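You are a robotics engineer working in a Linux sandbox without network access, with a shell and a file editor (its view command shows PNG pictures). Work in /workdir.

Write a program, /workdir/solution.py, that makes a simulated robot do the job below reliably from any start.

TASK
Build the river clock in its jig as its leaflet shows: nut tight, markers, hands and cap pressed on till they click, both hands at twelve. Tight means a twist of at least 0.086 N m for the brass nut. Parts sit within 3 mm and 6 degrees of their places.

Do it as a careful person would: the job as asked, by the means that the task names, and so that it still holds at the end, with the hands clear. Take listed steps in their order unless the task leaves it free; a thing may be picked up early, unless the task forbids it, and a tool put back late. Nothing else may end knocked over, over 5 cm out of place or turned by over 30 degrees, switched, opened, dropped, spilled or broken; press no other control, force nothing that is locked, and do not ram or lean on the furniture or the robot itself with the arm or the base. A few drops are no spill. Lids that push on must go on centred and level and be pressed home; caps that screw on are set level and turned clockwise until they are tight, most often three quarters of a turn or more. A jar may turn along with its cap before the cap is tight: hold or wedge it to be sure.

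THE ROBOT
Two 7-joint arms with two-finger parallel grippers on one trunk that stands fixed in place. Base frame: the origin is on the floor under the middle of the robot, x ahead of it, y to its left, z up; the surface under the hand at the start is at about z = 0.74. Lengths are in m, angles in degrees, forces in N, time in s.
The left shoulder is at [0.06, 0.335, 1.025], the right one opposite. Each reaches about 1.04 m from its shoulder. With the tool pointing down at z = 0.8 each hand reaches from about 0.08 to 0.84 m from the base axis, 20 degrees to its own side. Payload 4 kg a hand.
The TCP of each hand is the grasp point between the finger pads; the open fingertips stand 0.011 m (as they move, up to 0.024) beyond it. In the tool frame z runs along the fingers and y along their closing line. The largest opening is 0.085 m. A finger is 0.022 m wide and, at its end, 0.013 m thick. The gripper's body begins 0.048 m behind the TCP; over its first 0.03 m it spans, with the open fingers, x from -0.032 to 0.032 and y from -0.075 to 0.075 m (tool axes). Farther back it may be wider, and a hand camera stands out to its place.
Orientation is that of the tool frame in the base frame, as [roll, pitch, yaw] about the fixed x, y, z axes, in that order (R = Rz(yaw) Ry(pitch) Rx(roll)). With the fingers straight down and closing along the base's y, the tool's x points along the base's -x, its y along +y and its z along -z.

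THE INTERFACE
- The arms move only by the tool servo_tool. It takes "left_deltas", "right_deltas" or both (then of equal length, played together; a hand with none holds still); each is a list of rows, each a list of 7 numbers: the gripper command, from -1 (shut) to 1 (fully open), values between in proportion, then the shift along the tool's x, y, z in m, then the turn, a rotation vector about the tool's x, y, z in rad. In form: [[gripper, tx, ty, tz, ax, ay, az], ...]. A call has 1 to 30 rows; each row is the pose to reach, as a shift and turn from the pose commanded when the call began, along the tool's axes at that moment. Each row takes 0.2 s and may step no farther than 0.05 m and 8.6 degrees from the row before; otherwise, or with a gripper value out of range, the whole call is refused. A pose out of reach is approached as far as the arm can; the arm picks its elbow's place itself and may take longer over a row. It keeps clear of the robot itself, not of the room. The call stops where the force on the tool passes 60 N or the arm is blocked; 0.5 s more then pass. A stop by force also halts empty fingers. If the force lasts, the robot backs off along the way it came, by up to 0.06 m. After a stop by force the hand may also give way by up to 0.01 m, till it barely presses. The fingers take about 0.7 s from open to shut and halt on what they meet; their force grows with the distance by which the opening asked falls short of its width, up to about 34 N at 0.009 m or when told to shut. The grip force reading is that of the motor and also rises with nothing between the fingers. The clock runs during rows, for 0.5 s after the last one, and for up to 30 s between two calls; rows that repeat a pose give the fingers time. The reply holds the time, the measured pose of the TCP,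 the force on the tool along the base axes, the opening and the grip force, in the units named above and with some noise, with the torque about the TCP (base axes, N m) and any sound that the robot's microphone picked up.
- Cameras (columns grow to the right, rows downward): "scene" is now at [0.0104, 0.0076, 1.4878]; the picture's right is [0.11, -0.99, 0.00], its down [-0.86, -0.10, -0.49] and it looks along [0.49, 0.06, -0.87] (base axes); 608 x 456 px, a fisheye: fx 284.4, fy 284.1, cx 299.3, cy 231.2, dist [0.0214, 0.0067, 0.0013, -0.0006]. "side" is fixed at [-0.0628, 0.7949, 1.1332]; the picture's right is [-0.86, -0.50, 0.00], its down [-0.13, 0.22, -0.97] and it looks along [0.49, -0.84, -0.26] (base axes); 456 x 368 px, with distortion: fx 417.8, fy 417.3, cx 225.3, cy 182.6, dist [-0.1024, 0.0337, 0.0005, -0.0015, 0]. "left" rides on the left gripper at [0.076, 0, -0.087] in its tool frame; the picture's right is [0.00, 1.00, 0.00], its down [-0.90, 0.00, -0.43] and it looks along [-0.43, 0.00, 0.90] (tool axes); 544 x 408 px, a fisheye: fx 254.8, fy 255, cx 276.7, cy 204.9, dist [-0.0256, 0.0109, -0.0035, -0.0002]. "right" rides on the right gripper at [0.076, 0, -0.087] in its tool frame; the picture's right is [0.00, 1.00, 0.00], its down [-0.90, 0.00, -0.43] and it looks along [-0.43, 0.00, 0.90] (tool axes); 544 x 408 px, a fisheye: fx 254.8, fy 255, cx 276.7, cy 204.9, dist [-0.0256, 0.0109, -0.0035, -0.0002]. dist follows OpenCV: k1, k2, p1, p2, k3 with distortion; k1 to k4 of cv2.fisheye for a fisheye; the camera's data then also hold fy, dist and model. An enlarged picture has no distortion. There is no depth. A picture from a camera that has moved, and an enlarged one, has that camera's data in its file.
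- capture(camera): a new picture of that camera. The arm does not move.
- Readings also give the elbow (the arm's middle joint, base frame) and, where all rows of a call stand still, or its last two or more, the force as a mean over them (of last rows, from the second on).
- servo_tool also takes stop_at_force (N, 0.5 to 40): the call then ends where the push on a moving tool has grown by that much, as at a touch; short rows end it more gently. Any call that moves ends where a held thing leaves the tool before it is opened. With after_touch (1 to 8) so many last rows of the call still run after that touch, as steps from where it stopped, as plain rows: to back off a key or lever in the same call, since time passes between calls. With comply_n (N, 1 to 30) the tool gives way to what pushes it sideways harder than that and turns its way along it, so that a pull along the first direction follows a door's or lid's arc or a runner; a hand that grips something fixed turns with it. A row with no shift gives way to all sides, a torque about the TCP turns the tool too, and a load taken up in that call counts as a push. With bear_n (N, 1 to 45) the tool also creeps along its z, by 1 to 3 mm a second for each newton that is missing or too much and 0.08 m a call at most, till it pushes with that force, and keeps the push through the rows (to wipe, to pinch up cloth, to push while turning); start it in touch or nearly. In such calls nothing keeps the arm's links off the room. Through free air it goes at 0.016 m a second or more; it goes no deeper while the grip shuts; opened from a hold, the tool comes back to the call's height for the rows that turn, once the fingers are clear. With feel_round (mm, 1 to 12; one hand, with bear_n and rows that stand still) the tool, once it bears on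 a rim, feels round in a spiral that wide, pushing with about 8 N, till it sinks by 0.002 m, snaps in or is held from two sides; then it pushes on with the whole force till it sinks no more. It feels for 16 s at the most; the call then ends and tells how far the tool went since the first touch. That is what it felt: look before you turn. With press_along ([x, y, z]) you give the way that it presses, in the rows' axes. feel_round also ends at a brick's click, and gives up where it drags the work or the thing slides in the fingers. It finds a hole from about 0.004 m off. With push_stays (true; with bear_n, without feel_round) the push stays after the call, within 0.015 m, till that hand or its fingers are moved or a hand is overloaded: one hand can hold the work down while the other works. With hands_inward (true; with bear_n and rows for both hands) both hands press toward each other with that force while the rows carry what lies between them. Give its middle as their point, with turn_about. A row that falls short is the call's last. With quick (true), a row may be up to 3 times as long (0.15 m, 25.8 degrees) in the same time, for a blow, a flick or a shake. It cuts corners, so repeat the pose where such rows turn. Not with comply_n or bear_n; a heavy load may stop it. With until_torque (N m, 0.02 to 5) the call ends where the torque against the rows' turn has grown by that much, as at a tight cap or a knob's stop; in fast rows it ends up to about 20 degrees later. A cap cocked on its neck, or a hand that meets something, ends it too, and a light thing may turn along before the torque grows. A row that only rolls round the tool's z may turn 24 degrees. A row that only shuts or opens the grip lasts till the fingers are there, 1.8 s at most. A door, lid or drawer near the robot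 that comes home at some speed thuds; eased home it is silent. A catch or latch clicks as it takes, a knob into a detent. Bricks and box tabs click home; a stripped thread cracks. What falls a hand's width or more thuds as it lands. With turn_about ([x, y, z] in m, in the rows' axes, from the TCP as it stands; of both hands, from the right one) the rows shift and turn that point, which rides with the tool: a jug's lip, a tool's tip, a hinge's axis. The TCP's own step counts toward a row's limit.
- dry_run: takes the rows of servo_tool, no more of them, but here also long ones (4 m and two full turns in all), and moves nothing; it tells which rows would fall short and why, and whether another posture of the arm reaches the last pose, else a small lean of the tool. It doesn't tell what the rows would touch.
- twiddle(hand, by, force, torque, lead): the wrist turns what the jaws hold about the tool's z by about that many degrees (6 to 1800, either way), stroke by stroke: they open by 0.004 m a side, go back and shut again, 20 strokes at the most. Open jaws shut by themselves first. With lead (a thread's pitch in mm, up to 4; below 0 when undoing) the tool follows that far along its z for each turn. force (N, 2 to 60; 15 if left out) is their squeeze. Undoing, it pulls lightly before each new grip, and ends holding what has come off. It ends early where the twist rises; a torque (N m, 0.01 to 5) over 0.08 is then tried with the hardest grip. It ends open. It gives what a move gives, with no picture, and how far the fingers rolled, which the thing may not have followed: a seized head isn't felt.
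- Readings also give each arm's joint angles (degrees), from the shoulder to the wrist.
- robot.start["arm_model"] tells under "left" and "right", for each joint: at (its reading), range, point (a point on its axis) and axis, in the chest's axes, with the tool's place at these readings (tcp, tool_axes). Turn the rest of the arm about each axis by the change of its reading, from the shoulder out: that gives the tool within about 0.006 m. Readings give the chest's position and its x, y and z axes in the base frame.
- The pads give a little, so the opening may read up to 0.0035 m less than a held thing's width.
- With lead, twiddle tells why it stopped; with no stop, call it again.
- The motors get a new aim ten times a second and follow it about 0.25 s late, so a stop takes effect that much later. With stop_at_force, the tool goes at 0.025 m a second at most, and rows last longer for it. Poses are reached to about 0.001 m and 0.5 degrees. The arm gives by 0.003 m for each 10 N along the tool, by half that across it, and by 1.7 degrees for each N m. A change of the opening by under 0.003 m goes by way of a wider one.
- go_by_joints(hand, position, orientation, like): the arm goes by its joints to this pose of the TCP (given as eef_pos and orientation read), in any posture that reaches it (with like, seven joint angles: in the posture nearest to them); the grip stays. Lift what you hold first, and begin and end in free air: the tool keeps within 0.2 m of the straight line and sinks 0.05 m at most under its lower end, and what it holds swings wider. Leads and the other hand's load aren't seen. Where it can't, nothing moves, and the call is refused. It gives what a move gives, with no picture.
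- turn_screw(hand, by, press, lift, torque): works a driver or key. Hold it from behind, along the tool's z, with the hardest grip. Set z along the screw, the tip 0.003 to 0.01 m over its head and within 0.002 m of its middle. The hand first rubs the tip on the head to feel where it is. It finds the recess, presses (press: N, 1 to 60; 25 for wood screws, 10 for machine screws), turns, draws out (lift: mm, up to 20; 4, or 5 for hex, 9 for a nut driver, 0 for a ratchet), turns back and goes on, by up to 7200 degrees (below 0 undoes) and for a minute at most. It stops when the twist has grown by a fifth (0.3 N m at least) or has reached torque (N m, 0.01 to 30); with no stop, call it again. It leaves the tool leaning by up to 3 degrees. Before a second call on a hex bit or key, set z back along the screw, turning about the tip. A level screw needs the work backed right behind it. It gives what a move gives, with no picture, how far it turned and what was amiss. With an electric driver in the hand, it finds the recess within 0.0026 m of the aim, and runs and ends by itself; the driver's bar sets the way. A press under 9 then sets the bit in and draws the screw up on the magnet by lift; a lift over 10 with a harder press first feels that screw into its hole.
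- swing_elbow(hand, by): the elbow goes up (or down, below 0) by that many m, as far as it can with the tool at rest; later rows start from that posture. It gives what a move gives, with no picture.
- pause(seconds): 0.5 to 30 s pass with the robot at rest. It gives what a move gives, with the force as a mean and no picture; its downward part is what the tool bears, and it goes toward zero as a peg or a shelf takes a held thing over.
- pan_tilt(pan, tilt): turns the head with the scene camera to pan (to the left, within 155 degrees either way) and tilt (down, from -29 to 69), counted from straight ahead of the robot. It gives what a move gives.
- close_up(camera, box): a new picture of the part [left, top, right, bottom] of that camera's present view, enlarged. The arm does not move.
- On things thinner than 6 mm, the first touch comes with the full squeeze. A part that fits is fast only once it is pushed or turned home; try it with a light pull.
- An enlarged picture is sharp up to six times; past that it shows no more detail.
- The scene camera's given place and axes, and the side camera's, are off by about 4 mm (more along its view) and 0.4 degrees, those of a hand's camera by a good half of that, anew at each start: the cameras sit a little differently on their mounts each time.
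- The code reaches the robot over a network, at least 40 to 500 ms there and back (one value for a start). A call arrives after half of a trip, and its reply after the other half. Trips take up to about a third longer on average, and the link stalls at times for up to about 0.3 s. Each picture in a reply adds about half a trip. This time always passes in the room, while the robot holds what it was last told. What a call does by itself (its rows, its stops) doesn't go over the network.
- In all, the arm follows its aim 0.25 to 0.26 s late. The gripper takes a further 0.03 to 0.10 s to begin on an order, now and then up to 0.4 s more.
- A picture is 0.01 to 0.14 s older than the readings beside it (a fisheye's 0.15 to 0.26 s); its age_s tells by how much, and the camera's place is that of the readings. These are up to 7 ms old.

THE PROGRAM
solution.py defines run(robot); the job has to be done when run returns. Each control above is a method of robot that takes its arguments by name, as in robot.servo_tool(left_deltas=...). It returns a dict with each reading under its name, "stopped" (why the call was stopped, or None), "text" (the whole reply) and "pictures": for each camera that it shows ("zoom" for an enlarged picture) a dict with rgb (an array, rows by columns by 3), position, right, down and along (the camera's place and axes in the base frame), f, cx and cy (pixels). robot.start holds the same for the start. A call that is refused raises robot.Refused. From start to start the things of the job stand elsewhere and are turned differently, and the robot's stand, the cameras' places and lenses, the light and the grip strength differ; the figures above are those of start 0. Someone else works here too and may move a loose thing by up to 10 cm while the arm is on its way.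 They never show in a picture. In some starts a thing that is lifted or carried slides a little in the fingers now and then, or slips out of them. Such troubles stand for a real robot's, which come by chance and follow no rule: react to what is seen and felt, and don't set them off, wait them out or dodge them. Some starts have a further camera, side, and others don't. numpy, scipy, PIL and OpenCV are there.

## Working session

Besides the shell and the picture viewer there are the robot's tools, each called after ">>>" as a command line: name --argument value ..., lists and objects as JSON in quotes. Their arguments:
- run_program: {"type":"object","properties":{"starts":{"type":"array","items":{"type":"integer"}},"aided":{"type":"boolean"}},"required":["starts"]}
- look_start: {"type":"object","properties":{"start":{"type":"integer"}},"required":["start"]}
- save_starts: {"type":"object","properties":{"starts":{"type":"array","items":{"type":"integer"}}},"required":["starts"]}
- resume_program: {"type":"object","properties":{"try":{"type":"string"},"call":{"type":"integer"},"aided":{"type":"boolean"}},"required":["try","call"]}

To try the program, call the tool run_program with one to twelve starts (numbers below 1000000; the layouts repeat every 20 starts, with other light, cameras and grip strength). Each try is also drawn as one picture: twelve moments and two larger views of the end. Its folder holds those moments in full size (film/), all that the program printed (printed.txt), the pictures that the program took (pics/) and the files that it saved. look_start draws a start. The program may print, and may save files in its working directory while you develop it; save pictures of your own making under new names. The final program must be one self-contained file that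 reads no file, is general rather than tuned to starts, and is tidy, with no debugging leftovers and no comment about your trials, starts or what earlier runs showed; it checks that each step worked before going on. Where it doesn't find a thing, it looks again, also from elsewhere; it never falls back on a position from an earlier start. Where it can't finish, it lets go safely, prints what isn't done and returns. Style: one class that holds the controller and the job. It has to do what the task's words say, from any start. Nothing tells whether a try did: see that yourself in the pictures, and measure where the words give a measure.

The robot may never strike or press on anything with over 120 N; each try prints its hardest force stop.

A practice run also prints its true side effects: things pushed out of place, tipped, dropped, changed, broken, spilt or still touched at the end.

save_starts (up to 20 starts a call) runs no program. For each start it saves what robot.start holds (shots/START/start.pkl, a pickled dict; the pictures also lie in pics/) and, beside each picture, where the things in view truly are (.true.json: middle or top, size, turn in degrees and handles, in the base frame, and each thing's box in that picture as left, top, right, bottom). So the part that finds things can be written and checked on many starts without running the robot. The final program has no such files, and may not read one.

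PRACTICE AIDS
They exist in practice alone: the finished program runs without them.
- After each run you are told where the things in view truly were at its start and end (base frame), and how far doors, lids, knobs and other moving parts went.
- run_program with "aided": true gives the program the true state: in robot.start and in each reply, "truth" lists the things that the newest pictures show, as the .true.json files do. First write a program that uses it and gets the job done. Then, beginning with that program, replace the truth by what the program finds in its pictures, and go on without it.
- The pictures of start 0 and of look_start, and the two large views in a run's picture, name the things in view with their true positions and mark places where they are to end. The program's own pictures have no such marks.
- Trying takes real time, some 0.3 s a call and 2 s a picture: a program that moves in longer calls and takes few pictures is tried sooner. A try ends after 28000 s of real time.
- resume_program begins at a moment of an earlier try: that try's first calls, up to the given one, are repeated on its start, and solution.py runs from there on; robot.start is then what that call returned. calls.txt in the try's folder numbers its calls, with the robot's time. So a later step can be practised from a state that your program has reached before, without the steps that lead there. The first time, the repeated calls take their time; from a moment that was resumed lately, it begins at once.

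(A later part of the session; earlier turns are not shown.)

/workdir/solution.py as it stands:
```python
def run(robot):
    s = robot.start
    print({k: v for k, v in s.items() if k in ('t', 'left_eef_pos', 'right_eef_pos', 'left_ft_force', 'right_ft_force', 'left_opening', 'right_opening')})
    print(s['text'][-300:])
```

```bash
cd /workdir; sed -n 420,800p dev/clock.py
```

```text
        return self.gap[hand] == 0 and fits

    def rows(self, hand, poses):
        grip = float(np.clip(2 * self.gap[hand] / FULL_OPENING - 1, -1, 1))
        origin, back = self.aim[hand][0], self.aim[hand][1].inv()
        return {f"{hand}_deltas": [
            [grip, *back.apply(place - origin).tolist(), *(back * turn).as_rotvec().tolist()]
            for place, turn in poses]}

    def follow(self, hand, poses, **options):
        """Lead the tool through poses; False if it was stopped, which only touch may do."""
        for first in range(0, len(poses), 24):
            leg = poses[first:first + 24]
            reply = self.call("servo_tool", **self.rows(hand, leg), **options)
            self.aim[hand] = leg[-1]
            if reply["stopped"] or "out of reach" in reply["text"]:
                self.aim[hand] = self.pose(hand)
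                if not (options and reply["stopped"]):
                    raise RuntimeError(f"the {hand} arm: {reply['stopped'] or 'out of reach'}")
                return False
        return True

    def anchor(self, hand, place=None):
        """Tell the arm its pose in full; after a touch it is only roughly known what it aims at."""
        place, turn = self.aim[hand][0] if place is None else place, self.aim[hand][1]
        self.call("go_by_joints", hand=hand, position=place.tolist(),
                  orientation=turn.as_euler("xyz", degrees=True).tolist(),
                  like=list(self.state[f"{hand}_joint angles"]))
        self.aim[hand] = (place, turn)

    def move(self, hand, place, turn=None, step=0.04, **options):
        end = (np.array(place), self.aim[hand][1] if turn is None else turn)
        return self.follow(hand, line(self.aim[hand], end, step), **options)

    def shift(self, hand, by, step=0.04, **options):
        return self.move(hand, self.aim[hand][0] + by, step=step, **options)

    def grip(self, hand, gap):
        """Set the fingers to a gap; 0 shuts them with their whole force."""
        self.gap[hand] = gap
        self.follow(hand, [self.aim[hand]])

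    def settle(self, hand, place, turn=None, via=(), step=0.04, **options):
        """Come down on a place ever more slowly, which is how the arm stands most exactly."""
        turn = self.aim[hand][1] if turn is None else turn
        corners = [self.aim[hand], *via]
        over = np.clip(corners[-1][0][2] - place[2], 0, 22 * MM)
        corners.append((place + over * UP, turn))
        poses = [pose for a, b in zip(corners, corners[1:]) for pose in line(a, b, step)]
        poses += [(place + share * over * UP, turn) for share in (0.65, 0.4, 0.2, 0.08, 0)]
        return self.follow(hand, poses, **options)

    def travel(self, hand, place, turn, gap=None):
        """Go up, across over everything on the bench and down to a place."""
        self.rise(hand, CRUISE)
        if gap is not None:
            self.gap[hand] = gap
        self.settle(hand, place, turn, [(at(place, max(CRUISE, place[2] + 22 * MM)), turn)])

    def rise(self, hand, z):
        """Go straight up to a height, gently at first."""
        place, turn = self.aim[hand]
        if place[2] < z - 5 * MM:
            clear = (at(place, min(z, place[2] + 15 * MM)), turn)
            self.follow(hand, line((place, turn), clear, 5.1 * MM)
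                        + line(clear, (at(place, z), turn), 0.025))
            self.anchor(hand)

    def bring(self, hand, place, turn, lift):
        """Carry a thing low over the bench, so it can't fall far, then up beside the jig and on."""
        self.rise(hand, self.aim[hand][0][2] + lift)
        start = self.aim[hand][0]
        far = [point for point in np.linspace(start, at(place, start[2]), 40)
               if apart(point, self.jig) > JIG_BERTH]
        foot = far[-1] if far else start
        top = max(place[2], start[2])
        self.settle(hand, place, turn, [(foot, turn), (at(foot, top), turn)], step=0.02)

    def park(self, hand):
        place, turn = np.array(PARKING[hand]), tool(INWARD[hand])
        if np.linalg.norm(self.aim[hand][0] - place) > 0.02:
            self.rise(hand, CRUISE)
            self.move(hand, place, turn)

    def probe(self, hand, depth, force, step=2.5 * MM):
        """Go down by a depth, but no farther than a touch of that force; whether it touched."""
        return not self.shift(hand, -depth * UP, step, stop_at_force=force)

    def bear(self, hand, force, **options):
        """Let the tool sink until it bears on something with a force."""
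        place = self.aim[hand][0]
        if not self.follow(hand, [self.aim[hand]] * 15, bear_n=force, **options) or options:
            place = self.pose(hand)[0]
        self.anchor(hand, at(place, self.height(hand)))

    def lower(self, hand, place, entry, force=3):
        """Bring the TCP down to within entry of a place, feeling for the way where held up."""
        clicks, start = self.clicks, self.aim[hand][0]
        self.move(hand, at(place, start[2] - 8 * MM), step=3 * MM)
        tries, options = 3, {}
        while self.height(hand) > place[2] + entry and self.clicks == clicks:
            before = self.height(hand)
            self.bear(hand, force, **options)
            if not self.holds(hand):
                raise RuntimeError("it slipped out of the fingers")
            held_up = before - self.height(hand) < 2 * MM
            tries -= held_up
            if tries < 0:
                raise RuntimeError("it didn't go down to its seat")
            if held_up and options:
                self.anchor(hand, at(place, self.height(hand) + 2 * MM))
            options = {"feel_round": 3} if held_up else {}

    def take(self, hand, width):
        """Shut the fingers on a thing of that width."""
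        self.grip(hand, 0)
        self.taken_from[hand] = (self.pose(hand), width)
        if not self.holds(hand, width):
            self.grip(hand, width + 12 * MM)
            raise RuntimeError("the fingers missed it")

    def put_back(self, hand):
        """Set what the hand holds down where it was taken from, and let go."""
        if self.holds(hand):
            (place, turn), width = self.taken_from[hand]
            self.travel(hand, place + 0.025 * UP, turn)
            self.probe(hand, 0.027, 4)
            self.grip(hand, width + 12 * MM)

    # --- Looking ---------------------------------------------------------------------------------

    def look(self, camera, point, half):
        """A close-up of what lies within half of a point."""
        lens = self.lens[camera]
        if camera == "scene":
            origin = lens["position"]
            axes = np.array([lens["right"], lens["down"], lens["along"]]).T
        else:
            tcp, turn = self.pose(camera)
            origin, axes = tcp + turn.apply(CAMERA_PLACE), (turn * CAMERA_TURN).as_matrix()
        ray = (point - origin) @ axes
        aside = np.hypot(*ray[:2]) + 1e-9
        middle = [lens["cx"], lens["cy"]] + lens["f"] * np.arctan2(aside, ray[2]) * ray[:2] / aside
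        reach = max(30, lens["f"] * half / np.linalg.norm(ray))
        size = np.array(lens["rgb"].shape[1::-1])
        box = np.r_[np.clip(middle - reach, 0, size - 20), np.clip(middle + reach, 20, size)]
        zoom = self.call("close_up", camera=camera, box=box.astype(int).tolist())["pictures"]["zoom"]
        view = SimpleNamespace(
            rgb=zoom["rgb"], f=zoom["f"], centre=np.array([zoom["cx"], zoom["cy"]]),
            axes=np.array([zoom["right"], zoom["down"], zoom["along"]]).T)
        if camera == "scene":
            view.origin = zoom["position"] + self.camera_shift[camera]
        else:
            view.origin = (origin + zoom["position"]) / 2 + turn.apply(self.camera_shift[camera])
            view.tcp = view.origin - turn.apply(CAMERA_PLACE + self.camera_shift[camera])
            view.in_tool = turn.inv().as_matrix() @ view.axes
        return view

    def look_down(self, hand, point, over, half, gap=None):
        """A close-up of a point from the hand's camera right above it."""
        place = point + over * UP - CAMERA_PLACE[0] * toward(INWARD[hand])
        self.travel(hand, place, tool(INWARD[hand]), gap)
        return self.look(hand, point, half)

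    def calibrate(self, hand):
        """Learn from the sight of its own fingers how the hand's camera sits on its mount."""
        shifts = []
        for gap in (0.06, 0.03):
            self.grip(hand, gap)
            tcp, turn = self.pose(hand)
            view = self.look(hand, tcp + turn.apply(0.02 * UP), gap / 2 + 0.02)
            view.origin, view.axes = CAMERA_PLACE, view.in_tool
            pose, score = fit(view, finger_outline(self.state[f"{hand}_opening"]), [0, 0, 0, 0],
                              [8 * MM, 8 * MM, 8 * MM, 0], MM)
            if score > FOUND:
                shifts.append(-pose[:3])
        if not shifts:
            raise RuntimeError(f"the {hand} camera doesn't show its fingers")
        self.camera_shift[hand] = np.mean(shifts, 0)

    def surveys(self, hand):
        """Views of the bench: the last ones, new ones from the head, then some from the hand."""
        yield self.views
        for arm in PARKING:
            self.park(arm)
        self.views = [self.look("scene", np.array([0.48, y, TRAY]), 0.22)
                      for y in (0.34, 0.07, -0.2)]
        yield self.views
        side = np.sign(PARKING[hand][1])
        views = [self.look_down(hand, np.array([x, side * y, TRAY]), 0.3, 0.2)
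                 for x, y in ((0.4, 0.3), (0.55, 0.3), (0.55, 0.08), (0.4, 0.08))]
        yield views

    # --- The jig and the movement ----------------------------------------------------------------

    def prepare(self):
        """Bring the arms clear of the room and of the head's view, and find the jig."""
        for hand, place in PARKING.items():
            self.call("go_by_joints", hand=hand, position=list(place),
                      orientation=[180, 0, INWARD[hand]], like=ELBOW_UP)
            self.aim[hand] = self.pose(hand)
        self.call("pan_tilt", pan=6, tilt=58)
        self.lens["scene"] = self.call("capture", camera="scene")["pictures"]["scene"]
        for views in self.surveys("left"):
            rough = spot_jig(views) if views else None
            if rough is None:
                continue
            self.look_down("left", at(rough, POCKET), 0.13, 0.12)
            self.calibrate("left")
            view = self.look("left", at(rough, POCKET), 0.12)
            self.jig, score = fit(view, jig_outline(), rough, [0.025, 0.025, 0, 5], 3 * MM)
            if score > 0.6 * FOUND:
                if views is self.views:
                    self.camera_shift["scene"] += (self.jig - rough)[:3]
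                    for view in views:
                        view.origin = view.origin + (self.jig - rough)[:3]
                return
        raise RuntimeError("it isn't to be seen")

    def movement_grip(self, movement, dial):
        """The yaw, width and fingertip height of a grip that has room round the movement."""
        def room(yaw):
            ends = [movement[:3] + reach * toward(yaw + 90) for reach in np.linspace(-.06, .06, 7)]
            return min(min(apart(end, dial) - DIAL_RADIUS - 0.02,
                           outside(yawed(-self.jig[3]).apply(end - self.jig[:3]),
                                   (-0.1, -0.085), (0.08, 0.085))) for end in ends)

        for yaw in wrap(movement[3], 90) + np.array([-90, 0]):
            if room(yaw) > 0:
                return yaw, CASE_WIDTH, BENCH + CASE_HEIGHT / 2
        return wrap(bearing(movement - dial) + 90, 180) - 90, BUSH_WIDTH, BENCH + 22 * MM

    def fetch_movement(self):
        for views in self.surveys("left"):
            movement, dial = spot_movement(views), spot_dial(views)
            if movement is None or dial is None:
                continue
            yaw, width, z = self.movement_grip(movement, dial)
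            self.travel("left", at(movement, BENCH + 0.1), tool(yaw), width + 0.019)
            view = self.look("left", at(movement, BENCH + CASE_HEIGHT), 0.06)
            movement, score = fit_solid(view, case_outline, movement, [0.012, 0.012, 0, 9], 2 * MM)
            if score < 1.3 * FOUND:
                continue
            if width == CASE_WIDTH:
                yaw += wrap(movement[3] - yaw, 90)
            if not self.settle("left", at(movement, z + fingertip(width)), tool(yaw),
                               [(at(movement, BENCH + 0.09), tool(yaw))], stop_at_force=8):
                raise RuntimeError("the fingers met something on their way down")
            self.take("left", width)
            self.shift("left", 0.022 * UP, step=5 * MM)
            overhang = DIAL_RADIUS + 0.05 - apart(movement, dial)
            if overhang > 0:
                self.shift("left", overhang * toward(bearing(movement - dial)), step=0.01)
            return
        raise RuntimeError("it isn't to be seen")

    def set_movement(self):
        if not self.holds("left"):
            self.fetch_movement()
        (taken, turn), width = self.taken_from["left"]
        yaw = bearing(turn.apply([1, 0, 0]))
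        drop = taken[2] - BENCH
        self.travel("left", at(self.jig, POSTS + 0.02 + drop),
                    tool(yaw + wrap(self.jig[3] - yaw, 90)))
        self.settle("left", at(self.jig, POCKET + 0.018 + drop))
        self.lower("left", at(self.jig, POCKET + drop), 2.5 * MM, 6)
        self.grip("left", width + 0.012)
        self.park("left")

    def check_movement(self):
        self.look_down("right", at(self.jig, POCKET), 0.13, 0.12)
        self.calibrate("right")
        view = self.look("right", at(self.jig, POCKET + CASE_HEIGHT), 0.05)
        movement, score = fit_solid(view, case_outline, [*at(self.jig, POCKET), self.jig[3]],
                                    [8 * MM, 8 * MM, 0, 10], 2 * MM)
        if score < FOUND or apart(movement, self.jig) > 2.5 * MM:
            raise RuntimeError("it isn't in the pocket")
        self.axis = movement[:3]

    # --- The dial --------------------------------------------------------------------------------

    def clasp_side(self, dial):
        """Where the right hand is to bear on the rim, as an angle from twelve o'clock.

        Both hands must keep off the flat and the jig's posts, and within the arms' reach.
        """
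        def cost(side):
            fingers = yawed(-self.jig[3]).apply(
                dial[:3] + 0.115 * toward(dial[3] + side) - self.jig[:3])
            room = apart(np.abs(fingers), (49.5 * MM, 49.5 * MM))
            return abs(side + dial[3] + 105) + abs(side + 90) / 2 + 3000 * max(0, 0.06 - room)

        return min(range(-130, -49, 5), key=cost)

    def clasp_pose(self, hand, clasp):
        """The pose of a tool whose open fingers lean against the dial's rim.

        clasp: x and y of the dial, height of the fingertips, bearing of the right hand and
        distance of the fingertips from the middle
        """
        side = clasp[3] + 180 * (hand == "left")
        turn = tool(side + 180) * Rotation.from_euler("y", CLASP_LEAN, degrees=True)
        tips = clasp[:3] + clasp[4] * toward(side)
        return tips - turn.apply([11 * MM, 0, fingertip(CLASP_GAP)]), turn

    def carry(self, clasps, **options):
        """Lead both hands through clasps; False if they were stopped, which only touch may do."""
        for first in range(0, len(clasps), 30):
            leg = clasps[first:first + 30]
            paths = {hand: [self.clasp_pose(hand, clasp) for clasp in leg] for hand in PARKING}
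            reply = self.call("servo_tool", **self.rows("left", paths["left"]),
                              **self.rows("right", paths["right"]), **options)
            if reply["stopped"] or "out of reach" in reply["text"]:
                self.aim = {hand: self.pose(hand) for hand in PARKING}
                raise RuntimeError(f"both arms: {reply['stopped'] or 'out of reach'}")
            self.aim = {hand: paths[hand][-1] for hand in PARKING}
            self.clasp = leg[-1]

    def carry_by(self, step, x=0, y=0, z=0, yaw=0, reach=0):
        """Move both hands as one and let them come to rest."""
        change = np.array([x, y, z, yaw, reach])
        count = int(np.linalg.norm(change * [1, 1, 1, 0.002, 1]) / step) + 1
        shares = [*np.arange(1, count + 1) / count, 1, 1]
        self.carry([self.clasp + share * change for share in shares])

    def squeeze(self):
        """Bring the hands together until they press on the rim with the right force."""
        for _ in range(8):
            push = np.subtract(self.state["right_ft_force"], self.state["left_ft_force"]) / 2
            missing = CLASP_FORCE - push @ toward(self.clasp[3])
            if abs(missing) < 2.5:
                return
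            self.carry_by(1.5 * MM, reach=-np.clip(missing * 0.6 * MM, -3 * MM, 4 * MM))
        raise RuntimeError("the hands don't get hold of it")

    def unclasp(self):
        self.carry_by(1.5 * MM, reach=DIAL_RADIUS + 6 * MM - self.clasp[4])
        self.carry_by(8 * MM, z=CRUISE - self.clasp[2])
        self.clasp = None

    def fetch_dial(self):
        """Clasp the dial between both hands; return its pose."""
        for views in self.surveys("left"):
            dial = spot_dial(views)
            if dial is None:
                continue
            self.park("right")
            view = self.look_down("left", dial[:3], 0.13, 0.115, CLASP_GAP)
            dial, score = fit_dial(view, dial[:3], 0.015)
            if score < FOUND:
                continue
            dial[3] = wrap(dial[3])
            self.clasp = np.array([*at(dial, CRUISE), dial[3] + self.clasp_side(dial),
                                   DIAL_RADIUS + 6 * MM])
            for hand in PARKING:
                self.gap[hand] = CLASP_GAP
                self.rise(hand, CRUISE)
                self.settle(hand, *self.clasp_pose(hand, self.clasp))
            tips = max(dial[2] - DIAL_THICKNESS - 6 * MM, BENCH + 11 * MM)
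            self.carry_by(0.02, z=dial[2] + 0.02 - CRUISE)
            self.carry_by(5 * MM, z=tips - self.clasp[2])
            self.carry_by(2 * MM, reach=-0.012)
            self.squeeze()
            return dial
        raise RuntimeError("it isn't to be seen")

    def carry_dial(self, dial, goal):
        """Lift the dial higher than the shaft and carry it over a goal; return its pose."""
        over = np.array([*at(goal, SHAFT_TIP + 0.015 + DIAL_THICKNESS), goal[3]])
        x, y, z, yaw = over - dial
        self.carry_by(4 * MM, z=z)
        self.squeeze()
        self.carry_by(0.01, x, y, yaw=yaw)
        return self.see_dial(over, 0.015)

    def see_dial(self, guess, span):
        """The pose of the dial between the hands."""
        view = self.look("right", guess[:3], 0.13)
        dial, _ = fit(view, dial_outline(), guess, [span, span, 0.012, 6], 3 * MM)
        dial, score = fit(view, dial_outline(), dial, [2 * MM, 2 * MM, 4 * MM, 2], MM)
        if score < 0.5 * FOUND:
```

```bash
cd /workdir; sed -n 800,1200p dev/clock.py; cat dev/wrap.py; cat dev/mk.py
```

```text
        if score < 0.5 * FOUND:
            raise RuntimeError("it isn't seen between the hands")
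        return dial

    def sway_down(self, depth, width):
        """Lower the dial while it sways through its place from all sides, to find the shaft."""
        count = 30 if width else 8
        self.carry([self.clasp + [*at(width * np.sin(row * np.pi / 3) * toward(6 * row),
                                      -depth * row / count), 0, 0] for row in range(1, count + 1)])

    def set_dial(self):
        home = self.fetch_dial()
        dial = self.carry_dial(home, [*self.axis, self.jig[3]])
        for _ in range(4):
            x, y, _ = self.axis - dial[:3]
            yaw = self.jig[3] - dial[3]
            if np.hypot(x, y) < MM and abs(yaw) < 0.7:
                break
            self.carry_by(2 * MM, x, y, yaw=yaw)
            dial = self.see_dial(dial + [x, y, 0, yaw], 4 * MM)
        step = THREAD_TOP + DIAL_THICKNESS
        self.carry_by(2 * MM, z=step + 5 * MM - dial[2])
        dial[2], held_up = step + 5 * MM, False
        while dial[2] > FACE + 3 * MM and dial[2] - self.clasp[2] < DIAL_THICKNESS + 0.02:
            depth = min(0.011, dial[2] - FACE + 2 * MM)
            self.sway_down(depth, 3 * MM * (held_up or dial[2] > step - 2 * MM))
            before, dial = dial[2], self.see_dial(dial - [0, 0, depth / 2, 0], 3 * MM)
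            held_up = before - dial[2] < depth / 2
        seated = dial[2] < FACE + 6 * MM
        if not seated:
            dial = self.carry_dial(dial, home)
            self.carry_by(3 * MM, z=max(home[2] - dial[2], BENCH + 0.012 - self.clasp[2]))
        self.unclasp()
        self.park("left")
        if not seated:
            raise RuntimeError("it didn't go down to its seat")

    def check_dial(self, holes=True):
        view = self.look_down("right", at(self.axis, FACE), 0.13, 0.115)
        dial, score = fit(view, dial_outline(holes), [*at(self.axis, FACE), self.jig[3]],
                          [6 * MM, 6 * MM, 4 * MM, 10], 2 * MM)
        if (score < FOUND or apart(dial, self.jig) > 3 * MM or abs(dial[2] - FACE) > 3 * MM
                or abs(dial[3] - self.jig[3]) > 5.5):
            raise RuntimeError("the dial doesn't sit right in the jig")
        self.axis, self.twelve = dial[:3], dial[3]

    # --- The small parts -------------------------------------------------------------------------

    def guesses(self, part):
        """Rough poses of a loose part, from ever newer looks at the bench."""
        for number, views in enumerate(self.surveys("right")):
            if number or not self.stock:
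                self.stock = spot_parts(views, self.loose)
            for index, (kind, pose) in enumerate(self.stock):
                if kind is part:
                    del self.stock[index]
                    yield pose
                    break

    def used(self, part):
        del self.loose[[kind is part for kind in self.loose].index(True)]

    def fetch(self, part):
        width = 2 * part.radius
        for guess in self.guesses(part):
            yaw = guess[3] if part.blade.size else 90 if part.stem else 120
            self.travel("right", guess[:3] + 0.055 * UP, tool(yaw), width + 0.011)
            pose, score = self.see(part, guess, 0.01, 12)
            if score < FOUND:
                continue
            place = pose[:3] + (part.bite + fingertip(width)) * UP
            turn = tool(pose[3] if part.blade.size else yaw)
            for _ in range(5):
                if not self.settle("right", place, turn, stop_at_force=8):
                    if self.height("right") > place[2] + 2 * MM:
                        raise RuntimeError("the fingers met something on their way down")
                if np.linalg.norm((self.pose("right")[0] - place) * [0.4, 0.4, 1]) < 0.8 * MM:
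                    break
                self.anchor("right", place + 3 * MM * UP)
            self.take("right", width)
            tcp, turn = self.pose("right")
            self.in_hand = turn.inv().apply(pose[:3] - tcp) * [1, 0, 1]
            return
        raise RuntimeError("it isn't to be seen")

    def see(self, part, guess, span, turn):
        """The pose of a small part near a guess, and its score."""
        guess = np.array(guess)
        reach = part.blade[2] / 2 if part.blade.size else 0
        view = self.look("right", guess[:3] + reach * toward(guess[3]), 0.04 + reach / 2)
        self.view = view
        return fit_solid(view, partial(part_outline, part), guess,
                         [span, span, 0, turn if part.blade.size else 0], 1.5 * MM)

    def offer(self, part, target, yaw):
        """Carry a part over its target; return the TCP's place for its seat."""
        width = 2 * part.radius
        if not self.holds("right", width):
            self.fetch(part)
        drop = self.in_hand[2]
        self.bring("right", at(target, SHAFT_TIP + 0.012 + part.stem + drop), tool(yaw),
                   0.014 + part.stem)
        if part.stem:
            self.settle("right", at(target, FACE + 0.012 + part.stem + drop))
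        if not self.holds("right", width):
            raise RuntimeError("it slipped out of the fingers")
        tcp, turn = self.pose("right")
        offset = turn.apply(self.in_hand)
        held, score = self.see(part, [*(tcp + offset), yaw], 2 * MM, 10)
        if score > FOUND:
            offset = held[:3] - self.view.tcp
            if part.blade.size:
                self.move("right", self.aim["right"][0], yawed(yaw - held[3]) * turn)
        return at(target - offset, part.seat + drop)

    def release(self, part):
        self.grip("right", 2 * part.radius + 5.5 * MM)
        self.used(part)

    def confirm(self, part, yaw=0):
        """See from above that a part sits on the shaft; return its pose."""
        self.rise("right", SHAFT_TIP + 0.03)
        self.gap["right"] = 2 * part.radius + 0.02
        self.settle("right", at(self.axis, SHAFT_TIP + 0.035))
        pose, score = self.see(part, [*at(self.axis, part.seat), yaw], 4 * MM, 12)
        if score < 0.6 * FOUND or apart(pose, self.axis) > 2.5 * MM:
            raise RuntimeError("it doesn't sit on the shaft")
        return pose

    def set_washer(self, part):
        self.lower("right", self.offer(part, self.axis, 90), part.entry)
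        self.release(part)
        self.confirm(part)

    def set_nut(self):
        self.lower("right", self.offer(NUT, self.axis, 130), NUT.entry)
        if self.height("right") > NUT.seat + 5.5 * MM + self.in_hand[2]:
            self.bear("right", 5, feel_round=3)
        place, turn = self.aim["right"]
        self.follow("right", line((place, turn), (place, yawed(-140) * turn), MM), bear_n=4)
        self.anchor("right", self.pose("right")[0])
        self.grip("right", 2 * NUT.radius + 8 * MM)
        self.shift("right", 4.5 * MM * UP, step=1.6 * MM)
        for _ in range(6):
            reply = self.call("twiddle", hand="right", by=720, force=15, torque=NUT_TORQUE,
                              lead=NUT_LEAD)
            self.aim["right"], self.gap["right"] = self.pose("right"), self.state["right_opening"]
            if "rose to the torque" in reply["text"]:
                break
        else:
            raise RuntimeError("it doesn't come tight")
        self.used(NUT)
        self.confirm(NUT)

    def click(self, part, place, force=3):
        """Press a held part home until it clicks, and let go of it."""
        clicks = self.clicks
        self.lower("right", place, part.entry, force)
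        if self.clicks == clicks:
            self.probe("right", part.entry + 9 * MM, 15, 1.5 * MM)
        self.release(part)
        if self.clicks == clicks:
            self.shift("right", 0.016 * UP, step=5 * MM)
            self.grip("right", 2 * part.bore + MM if part.bore else 0)
            self.probe("right", 0.03, 20, 1.5 * MM)
        if self.clicks == clicks:
            raise RuntimeError("it didn't click")

    def set_marker(self, hour):
        part = MAPLE if hour % 3 else BRASS
        hole = at(self.axis + HOUR_RADIUS * toward(self.twelve - 30 * hour), FACE)
        place = self.offer(part, hole, 90)
        seen, score = fit(self.view, arc(hole_radius(hour), 0), [*hole, 0], [4 * MM, 4 * MM, 0, 0], MM)
        if score > FOUND:
            place += seen[:3] - hole
            self.twelve += wrap(bearing(seen[:3] - self.axis) - bearing(hole - self.axis)) / 2
        self.click(part, place)

    def set_hand(self, part):
        twelve = (self.twelve + self.jig[3]) / 2
        self.click(part, self.offer(part, self.axis, twelve), 5)
        pose = self.confirm(part, twelve)
        if abs(pose[3] - twelve) > 4:
            raise RuntimeError("it doesn't point to twelve")

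    def set_cap(self):
        self.click(CAP, self.offer(CAP, self.axis, 90))
        self.confirm(CAP)

    # --- The job ---------------------------------------------------------------------------------

    def steps(self):
        return [
            ("finding the jig", self.prepare),
            ("movement", self.set_movement),
            ("movement check", self.check_movement),
            ("rubber washer", partial(self.set_washer, RUBBER)),
            ("dial", self.set_dial),
            ("dial check", self.check_dial),
            ("steel washer", partial(self.set_washer, STEEL)),
            ("nut", self.set_nut),
            ("dial check", self.check_dial),
            *((f"marker {hour}", partial(self.set_marker, hour))
              for hour in (12, 3, 6, 9, 1, 2, 4, 5, 7, 8, 10, 11)),
            ("dial check", partial(self.check_dial, False)),
            ("hour hand", partial(self.set_hand, HOUR)),
            ("minute hand", partial(self.set_hand, MINUTE)),
            ("cap", self.set_cap),
        ]

    def attempt(self, name, step):
        """Do a step, anew if it goes wrong; whether it worked."""
        for _ in range(TRIES):
            try:
                step()
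                return True
            except (RuntimeError, self.robot.Refused) as trouble:
                print(f"{name}: {trouble}")
        return False

    def clear_away(self, hand):
        self.put_back(hand)
        self.park(hand)

    def build(self):
        steps = self.steps()
        while steps and self.attempt(*steps[0]):
            steps.pop(0)
        for hand in ("right", "left"):
            self.attempt(f"clearing the {hand} hand", partial(self.clear_away, hand))
        if steps:
            print("Not done:", ", ".join(name for name, _ in steps))
        else:
            print("The clock is built.")


def run(robot):
    ClockBuilder(robot).build()


# ================= development wrapper =================
import pickle as _pk, sys as _sys, traceback as _tb, re as _re
_LOG = open('trace.txt', 'w'); _OV = []; _N = [0]; _STEP = ['']
def _log(*a): print(*a, file=_LOG); _LOG.flush()
def _r(v, k=1000): return '[' + ' '.join(f'{x*k:.1f}' for x in v) + ']'
_fit = fit
def fit(view, outline, guess, spans, step):
    pose, score = _fit(view, outline, guess, spans, step)
    f = _sys._getframe(1); name = f.f_code.co_name
    if name == 'fit_solid':
        if 'finer' not in f.f_locals: return pose, score
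        guess = f.f_locals['guess']; f = f.f_back; name = f.f_code.co_name
    if name in ('see', 'fit_dial', 'see_dial'): name += '<' + f.f_back.f_code.co_name
    _log(f'    FIT#{len(_OV)} {name} score {score:.2f} at {_r(pose[:3])} yaw {pose[3]:.1f} d {_r(pose[:3]-np.array(guess)[:3])} {pose[3]-guess[3]:.1f}')
    uv = project(view, placed(outline, np.array([pose])))[0, :, 0]
    c = (uv.min(0)+uv.max(0))/2; r = np.ptp(uv, axis=0).max()*0.75+25
    A = np.array([[160/r, 0, 160-160/r*c[0]], [0, 160/r, 160-160/r*c[1]]])
    im = cv2.warpAffine(view.rgb, A, (320, 320), flags=cv2.INTER_AREA)
    for p in uv @ A[:, :2].T + A[:, 2]: cv2.circle(im, tuple(np.round(p*16).astype(int)), 14, (255, 0, 255), -1, cv2.LINE_AA, 4)
    _OV.append((f'{len(_OV)} {_STEP[0]} {name.split("<")[-1]} {score:.2f}', cv2.imencode('.jpg', im[..., ::-1])[1].tobytes()))
    return pose, score
_NAMES = {id(v): k for k, v in list(globals().items()) if isinstance(v, SimpleNamespace)}
class Logged(ClockBuilder):
    seen = []
    def call(self, control, **kw):
        _N[0] += 1; reply = super().call(control, **kw)
        if 't' in reply and control != 'dry_run' and (_sys._getframe(1).f_code.co_name != 'anchor' or reply['stopped']):
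            h = kw.get('hand') or ('left' if 'left_deltas' in kw else 'right'); s = self.state
            f = _sys._getframe(1); names = []
            while f and f.f_code.co_name != 'attempt': names.append(f.f_code.co_name); f = f.f_back
            extra = [l[:110] for l in reply['text'].split('\n') if not l.startswith(('t:', 'left_', 'right_', 'chest', 'head', 'stops so far', 'truth')) and 'joints allow' not in l]
            extra = [_re.sub(r'the force on the tool changed.*', 'touch', e).replace('the commanded pose is now', '') for e in extra if e]
            o = s[h+'_orientation']
            if 'left_deltas' in kw and 'right_deltas' in kw:
                extra = [f"| r {_r(s['right_eef_pos'])} F{_r(s['right_ft_force'],1)}"] + extra
            _log(f"{_N[0]} t{s['t']} {'<'.join([n for n in names if n not in ('follow','move','carry')][:2])} {h[0]} {_r(s[h+'_eef_pos'])} {o[0]%360:.1f},{o[1]:.1f},{o[2]:.1f} F{_r(s[h+'_ft_force'],1)} op{s[h+'_opening']*1000:.1f}", *extra, *([s[h+'_joint angles']] if h == 'left' and abs(o[0]) < 120 else []))
        return reply
    def look(self, camera, point, half):
        v = super().look(camera, point, half)
        self.seen.append((_N[0], _STEP[0], {k: x for k, x in vars(v).items() if k != 'rgb'})); return v
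    def report(self):
        for h in PARKING: self.park(h)
        th = self.call('capture', camera='scene')['truth']; th = th['things'] if isinstance(th, dict) else th
        for t in th:
            if any(k in t['name'] for k in ('washer', 'marker', 'nut', 'hand', 'cap', 'movement')): _log('   TRUE', t['name'], t.get('centre'), 'tilt', t.get('tilt'), t.get('foot_top_z'))
    def steps(self):
        return super().steps()[FIRST:LAST]
    def attempt(self, name, step):
        self.count = getattr(self, 'count', -1) + 1; _STEP[0] = name
        d = {k: v for k, v in vars(self).items() if k not in ('robot', 'lens', 'views', 'view', 'loose', 'stock')}
        d['state'] = {k: v for k, v in self.state.items() if k not in ('pictures', 'truth')}
        d['loose'] = [_NAMES[id(p)] for p in self.loose]; d['stock'] = [(_NAMES[id(p)], q) for p, q in self.stock]
        STATES[self.count] = (_N[0], _pk.dumps(d))
        _log(f'== step {self.count} {name} after call {_N[0]}')
        def traced():
            try: step()
            except Exception as e:
                _log('!! ', name, repr(e))
                if 'truth' in self.robot.start and ('left the tool' in str(e) or 'slipped' in str(e)): self.report()
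                raise
        ok = super().attempt(name, traced)
        if not ok and GO_ON and name.startswith(('rubber', 'steel', 'nut', 'marker', 'hour', 'minute', 'cap')):
            print('SKIPPED', name); super().attempt('clear', partial(self.put_back, 'right')); return True
        return ok
STATES = {}; GO_ON = True
def run(robot):
    if RESUME:
        old = _pk.load(open(RESUME, 'rb')); b = Logged.__new__(Logged); _N[0], d = old['states'][FIRST]; vars(b).update(_pk.loads(d))
        b.robot, b.lens, b.views = robot, old['lens'], [SimpleNamespace(**v) for v in old['views']]; b.count -= 1
        b.loose = [globals()[n] for n in b.loose]; b.stock = [(globals()[n], q) for n, q in b.stock]
    else: b = Logged(robot)
    try: b.build()
    except Exception: print(_tb.format_exc()[-900:])
    print('t', b.state.get('t'), 'calls', _N[0])
    _pk.dump(dict(states=STATES, lens=b.lens, views=[vars(v) for v in b.views], ov=_OV, seen=b.seen), open('dev.pkl', 'wb'))
def restore(robot):
    old = _pk.load(open(RESUME, 'rb')); b = Logged.__new__(Logged); _N[0], d = old['states'][FIRST]; vars(b).update(_pk.loads(d))
    b.robot, b.lens, b.views = robot, old['lens'], [SimpleNamespace(**v) for v in old['views']]; b.count -= 1
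    b.loose = [globals()[n] for n in b.loose]; b.stock = [(globals()[n], q) for n, q in b.stock]
    return b
"""mk.py [first] [last] [resume run folder]: build the logged solution.py"""
import sys,pickle,os
a=sys.argv[1:]+[None]*3
first=int(a[0] or 0); last=int(a[1]) if a[1] and a[1]!='-' else None; res=a[2] and f'/workdir/runs/{a[2]}/dev.pkl'
extra=open(os.environ['EXTRA']).read() if 'EXTRA' in os.environ else ''
open('/workdir/solution.py','w').write(open('/workdir/dev/clock.py').read()+f'\nFIRST, LAST, RESUME = {first}, {last}, {res!r}\n'+open('/workdir/dev/wrap.py').read()+extra)
if res: print('call',pickle.load(open(res,'rb'))['states'][first][0])
```

```bash
cd /workdir; ls runs | tail -20; ls runs/033_start4; ls runs/033_start4/film; cat dev/tr.sh; dev/tr.sh 033_start4 4 6 220
```

```text
024_start10
024_start3
025_start3
026_start3
027_start10
028_start10
029_start0
029_start10
030_start0
031_start0
032_start0
033_start1
033_start2
033_start3
033_start4
033_start5
033_start6
034_start4
035_start4
036_start4
calls.txt
dev.pkl
film
film.png
pics
printed.txt
solution.py
trace.txt
00_0s.png
01_26s.png
02_64s.png
03_90s.png
04_130s.png
05_166s.png
06_237s.png
07_425s.png
08_585s.png
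09_724s.png
10_949s.png
11_1042s.png
#!/bin/bash
# tr.sh run first_step last_step
sed -n "/== step $2 /,/== step $3 /p" /workdir/runs/$1/trace.txt | sed 's/stopped in row/row/; s/(right hand)://; s/the right tool went since the first touch/went/; s/ 180.0,/ 180,/' | cut -c1-${4:-170}
== step 4 dial after call 63
    FIT#15 fit_dial<spot_dial score 0.31 at [541.4 271.5 808.0] yaw 0.0 d [-3.4 1.5 0.0] 0.0
    FIT#16 fit_dial<spot_dial score 0.33 at [541.1 271.8 808.0] yaw 128.9 d [-0.2 0.3 0.0] 128.9
64 t114.4 rise<park r [465.9 71.3 915.2] 180,0.1,89.9 F[-0.6 -0.5 -0.2] op48.3
66 t118.7 park<fetch_dial r [448.9 -267.6 1040.4] 180,0.1,90.0 F[0.2 0.4 -0.2] op48.3
67 t121.5 settle<travel l [541.7 347.1 936.5] 180.1,0.1,-90.0 F[-0.3 0.4 -0.8] op35.2
    FIT#17 fit_dial<fetch_dial score 0.26 at [541.7 268.8 808.0] yaw 0.0 d [0.6 -3.0 0.0] 0.0
    FIT#18 fit_dial<fetch_dial score 0.40 at [541.7 268.8 808.0] yaw -21.3 d [0.0 0.0 0.0] -21.3
69 t125.5 settle<fetch_dial l [601.0 367.0 933.6] 180,-22.0,-121.1 F[0.7 0.4 0.8] op35.2
70 t130.3 settle<fetch_dial r [481.0 171.7 932.6] 180.3,-21.8,58.5 F[1.1 0.3 0.1] op35.4
71 t132.3 carry_by<fetch_dial l [601.3 367.1 844.8] 180,-22.0,-121.1 F[0.4 -0.3 0.2] op35.2 | r [482.4 170.6 846.8] F[0.5 -0.3 0.1]
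72 t135.2 carry_by<fetch_dial l [600.1 367.6 802.5] 180,-22.0,-121.1 F[0.0 -0.3 0.5] op35.2 | r [482.2 169.5 801.5] F[0.0 -0.3 -0.7]
73 t137.7 carry_by<fetch_dial l [595.8 358.6 801.8] 180.1,-21.9,-121.2 F[1.8 2.4 -0.6] op35.2 | r [488.3 180.8 800.1] F[-2.6 -2.8 0.4]
74 t139.3 carry_by<squeeze l [595.8 357.3 801.5] 180,-21.6,-121.2 F[3.8 6.6 -0.5] op35.2 | r [488.2 180.6 799.2] F[-4.5 -6.0 1.1]
75 t140.7 carry_by<squeeze l [595.4 357.7 801.0] 180.1,-21.2,-121.1 F[4.9 9.9 -0.2] op35.2 | r [488.5 180.9 797.0] F[-5.7 -8.6 -0.3]
76 t145.8 carry_by<carry_dial l [594.6 357.7 879.0] 180,-21.2,-121.0 F[5.3 10.2 -0.8] op35.2 | r [489.4 180.2 875.0] F[-7.2 -10.0 -2.0]
77 t151.2 carry_by<carry_dial l [483.9 172.9 875.6] 180.2,-21.3,-99.8 F[1.1 11.0 -2.1] op35.4 | r [447.5 -30.4 876.7] F[-1.6 -11.3 -1.6]
    FIT#19 see_dial<carry_dial score 0.26 at [464.7 71.4 885.1] yaw -1.0 d [-0.2 0.9 -0.9] -1.0
    FIT#20 see_dial<carry_dial score 0.26 at [464.7 71.4 885.1] yaw -1.0 d [0.0 0.0 0.0] 0.0
79 t154.4 carry_by<set_dial l [481.7 171.4 877.6] 180,-21.7,-98.9 F[0.9 11.3 -1.5] op35.4 | r [450.3 -31.6 877.3] F[-0.8 -10.7 -2.2]
    FIT#21 see_dial<set_dial score 0.26 at [464.9 70.0 886.6] yaw -0.0 d [0.0 -0.4 1.5] 0.0
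    FIT#22 see_dial<set_dial score 0.26 at [464.9 70.3 886.3] yaw -0.0 d [0.0 0.3 -0.2] 0.0
81 t159.4 carry_by<set_dial l [481.6 171.5 850.5] 180,-21.7,-98.8 F[0.5 11.3 -1.8] op35.4 | r [450.1 -32.2 849.4] F[-2.0 -12.0 -1.4]
82 t166.1 sway_down<set_dial l [482.6 170.9 839.8] 180,-21.7,-98.8 F[1.6 11.1 -1.7] op35.4 | r [448.8 -31.6 838.0] F[-0.4 -10.6 -1.6]
    FIT#23 see_dial<set_dial score 0.25 at [463.8 70.3 848.2] yaw 0.3 d [-1.1 0.0 -4.3] 0.4
    FIT#24 see_dial<set_dial score 0.25 at [463.8 70.3 848.2] yaw 0.3 d [0.0 0.0 0.0] 0.0
84 t169.4 sway_down<set_dial l [481.9 170.4 829.1] 180,-21.7,-98.8 F[1.0 11.6 -1.3] op35.4 | r [449.7 -30.8 825.9] F[-1.0 -10.5 -2.2]
    FIT#25 see_dial<set_dial score 0.23 at [464.1 70.9 836.7] yaw 0.5 d [0.4 0.6 -6.0] 0.1
    FIT#26 see_dial<set_dial score 0.23 at [464.1 70.9 836.7] yaw 0.5 d [0.0 0.0 0.0] 0.0
86 t172.6 sway_down<set_dial l [481.6 171.4 818.4] 180,-21.7,-98.7 F[1.3 11.6 -1.4] op35.4 | r [450.6 -31.5 818.1] F[-1.1 -11.0 -2.0]
    FIT#27 see_dial<set_dial score 0.27 at [464.7 69.4 827.4] yaw 0.8 d [0.6 -1.5 -3.8] 0.4
    FIT#28 see_dial<set_dial score 0.27 at [464.7 69.4 827.4] yaw 0.8 d [0.0 0.0 0.0] 0.0
88 t177.4 carry_by<unclasp l [483.0 182.6 818.8] 180,-22.1,-99.1 F[-0.6 0.7 -0.4] op35.3 | r [446.8 -44.2 819.2] F[0.5 0.9 0.2]
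89 t181.5 carry_by<unclasp l [482.5 183.8 932.6] 180.1,-22.1,-99.1 F[0.4 -0.3 0.2] op35.3 | r [445.4 -43.4 933.5] F[0.1 -0.1 -0.7]
90 t184.3 park<set_dial l [421.1 418.5 1042.9] 179.9,0.1,-90.1 F[-0.6 -0.5 -1.0] op35.3
== step 5 dial check after call 90
91 t187.0 settle<travel r [465.6 -6.4 955.4] 179.9,0.0,89.7 F[-0.2 -0.2 -2.0] op35.2
    FIT#29 check_dial score 0.39 at [465.1 70.2 826.2] yaw 0.6 d [0.2 -0.3 0.2] 0.6
== step 6 steel washer after call 92
```

View /workdir/start0/pics/000_scene.png

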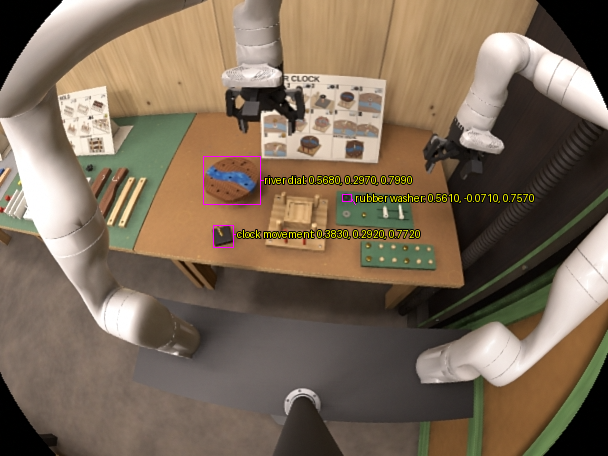

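```bash
cd /workdir; cat solution.py | head -40; cat runs/036_start4/printed.txt; sed -n 85,93p runs/033_start4/calls.txt | cut -c1-200
```

```text
def run(robot):
    s = robot.start
    print({k: v for k, v in s.items() if k in ('t', 'left_eef_pos', 'right_eef_pos', 'left_ft_force', 'right_ft_force', 'left_opening', 'right_opening')})
    print(s['text'][-300:])
{}
0.50 times; it has an f, cx and cy of its own
85 169.5 s close_up
86 172.6 s servo_tool
87 172.8 s close_up
88 177.4 s servo_tool
89 181.5 s servo_tool
90 184.3 s servo_tool
91 187.0 s servo_tool
92 187.1 s close_up
93 190.9 s servo_tool
```

```bash
cd /workdir; cat > solution.py <<'E'
def run(robot):
    r = robot.pause(seconds=0.5)
    print({k: v for k, v in r.items() if k in ('t', 'left_eef_pos', 'right_eef_pos', 'left_ft_force', 'right_ft_force')})
    robot.capture(camera='scene'); robot.capture(camera='right')
E
```

```text
(no output)
```

>>> resume_program --try "033_start4" --call 89

```text
start 4: the program ran to its end; ended at 185 s after 3 calls; force stops 0; side effects: rc dial is still touched; picture: runs/037_start4/film.png
truly, at the start (base frame, m): clock movement middle [0.38, 0.289, 0.772], turned -98.0 degrees; river dial middle [0.546, 0.268, 0.799], turned -111.0 degrees; rubber washer middle [0.614, -0.104, 0.757], turned -89.0 degrees; steel washer middle [0.55, -0.104, 0.757], turned -89.0 degrees; brass hour marker middle [0.375, -0.071, 0.755], turned -98.0 degrees; maple hour marker middle [0.37, -0.108, 0.755], turned -98.0 degrees; maple hour marker middle [0.364, -0.146, 0.755], turned -98.0 degrees; brass hour marker middle [0.358, -0.183, 0.755], turned -98.0 degrees; maple hour marker middle [0.353, -0.221, 0.755], turned -98.0 degrees; maple hour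 marker middle [0.347, -0.259, 0.755], turned -98.0 degrees; brass hour marker middle [0.417, -0.077, 0.755], turned -98.0 degrees; maple hour marker middle [0.411, -0.114, 0.755], turned -98.0 degrees; maple hour marker middle [0.406, -0.152, 0.755], turned -98.0 degrees; brass hour marker middle [0.4, -0.189, 0.755], turned -98.0 degrees; maple hour marker middle [0.394, -0.227, 0.755], turned -98.0 degrees; maple hour marker middle [0.389, -0.265, 0.755], turned -98.0 degrees
truly, at the end (base frame, m): clock movement middle [0.465, 0.07, 0.821], turned -90.0 degrees; river dial middle [0.471, 0.07, 0.931], turned -89.0 degrees; steel washer middle [0.55, -0.104, 0.757], turned -89.0 degrees; brass hour marker middle [0.375, -0.071, 0.755], turned -98.0 degrees; maple hour marker middle [0.37, -0.108, 0.755], turned -98.0 degrees; maple hour marker middle [0.364, -0.146, 0.755], turned -98.0 degrees; brass hour marker middle [0.358, -0.183, 0.755], turned -98.0 degrees; maple hour marker middle [0.353, -0.221, 0.755], turned -98.0 degrees; maple hour marker middle [0.347, -0.259, 0.755], turned -98.0 degrees; brass hour marker middle [0.417, -0.077, 0.755], turned -98.0 degrees; maple hour marker middle [0.411, -0.114, 0.755], turned -98.0 degrees; maple hour marker middle [0.406, -0.152, 0.755], turned -98.0 degrees; brass hour marker middle [0.4, -0.189, 0.755], turned -98.0 degrees; brass nut middle [0.614, -0.159, 0.759], turned -89.0 degrees; hour hand middle [0.568, -0.229, 0.759], turned -89.0 degrees; minute hand middle [0.576, -0.281, 0.759], turned -89.0 degrees
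{'t': 184.1, 'left_eef_pos': [0.4801, 0.1725, 0.93], 'left_ft_force': [0.1, 2.9, -1.7], 'right_eef_pos': [0.4496, -0.0323, 0.9315], 'right_ft_force': [0.6, -3.9, -1.8]}
```

```bash
cd /workdir; cat > solution.py <<'E'
def run(robot):
    print(robot.start['text'][:1500])
E
```

```text
(no output)
```

>>> resume_program --try "033_start4" --call 88

```text
start 4: the program ran to its end; ended at 179 s after 0 calls; force stops 0; side effects: rc dial is still touched; picture: runs/038_start4/film.png
truly, at the start (base frame, m): clock movement middle [0.38, 0.289, 0.772], turned -98.0 degrees; river dial middle [0.546, 0.268, 0.799], turned -111.0 degrees; rubber washer middle [0.614, -0.104, 0.757], turned -89.0 degrees; steel washer middle [0.55, -0.104, 0.757], turned -89.0 degrees; brass hour marker middle [0.375, -0.071, 0.755], turned -98.0 degrees; maple hour marker middle [0.37, -0.108, 0.755], turned -98.0 degrees; maple hour marker middle [0.364, -0.146, 0.755], turned -98.0 degrees; brass hour marker middle [0.358, -0.183, 0.755], turned -98.0 degrees; maple hour marker middle [0.353, -0.221, 0.755], turned -98.0 degrees; maple hour marker middle [0.347, -0.259, 0.755], turned -98.0 degrees; brass hour marker middle [0.417, -0.077, 0.755], turned -98.0 degrees; maple hour marker middle [0.411, -0.114, 0.755], turned -98.0 degrees; maple hour marker middle [0.406, -0.152, 0.755], turned -98.0 degrees; brass hour marker middle [0.4, -0.189, 0.755], turned -98.0 degrees; maple hour marker middle [0.394, -0.227, 0.755], turned -98.0 degrees; maple hour marker middle [0.389, -0.265, 0.755], turned -98.0 degrees
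truly, at the end (base frame, m): clock movement middle [0.465, 0.07, 0.821], turned -90.0 degrees; river dial middle [0.471, 0.069, 0.817], turned -89.0 degrees; steel washer middle [0.55, -0.104, 0.757], turned -89.0 degrees; brass hour marker middle [0.375, -0.071, 0.755], turned -98.0 degrees; maple hour marker middle [0.37, -0.108, 0.755], turned -98.0 degrees; maple hour marker middle [0.364, -0.146, 0.755], turned -98.0 degrees; brass hour marker middle [0.358, -0.183, 0.755], turned -98.0 degrees; maple hour marker middle [0.353, -0.221, 0.755], turned -98.0 degrees; maple hour marker middle [0.347, -0.259, 0.755], turned -98.0 degrees; brass hour marker middle [0.417, -0.077, 0.755], turned -98.0 degrees; maple hour marker middle [0.411, -0.114, 0.755], turned -98.0 degrees; maple hour marker middle [0.406, -0.152, 0.755], turned -98.0 degrees; brass hour marker middle [0.4, -0.189, 0.755], turned -98.0 degrees; brass nut middle [0.614, -0.159, 0.759], turned -89.0 degrees; hour hand middle [0.568, -0.229, 0.759], turned -89.0 degrees; minute hand middle [0.576, -0.281, 0.759], turned -89.0 degrees
t: 179.0
left_eef_pos: [0.4799, 0.1719, 0.8159]
left_orientation: [-179.8, -22.0, -99.1]
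left_ft_force: [-0.6, 1.1, -0.9]
left_moment: [0.02, -0.04, 0.01]
left_opening: 0.0355
left_grasp_force: 0.0
left_joint angles: [-3.6, 38.5, -13.6, 106.3, -22.1, 38.6, 109.6]
left_elbow: [0.3212, 0.3516, 1.3533]
right_eef_pos: [0.4497, -0.0324, 0.8168]
right_orientation: [179.9, -21.8, 81.2]
right_ft_force: [0.0, -2.1, -1.7]
right_moment: [-0.02, -0.02, 0.01]
right_opening: 0.0355
right_grasp_force: 0.1
right_joint angles: [8.0, 38.7, -26.4, 111.0, -3.5, 20.0, 56.9]
right_elbow: [0.3193, -0.2988, 1.3544]
left joints allow a turn about the tool's z of: [140.0, -320.0]
right joints allow a turn about the tool's z of: [290.0, -180.0]
chest position: [0.0004, 0.0001, 1.0252]
chest axes: [[1.0, 0.0, 0.0], [0.0, 1.0, 0.0], [0.0, 0.0, 1.0]]
head pan, tilt: [6.0, 57.9]
stopped in row 5 (right hand): the held thing left the tool; the commanded pose is now the measured one
```

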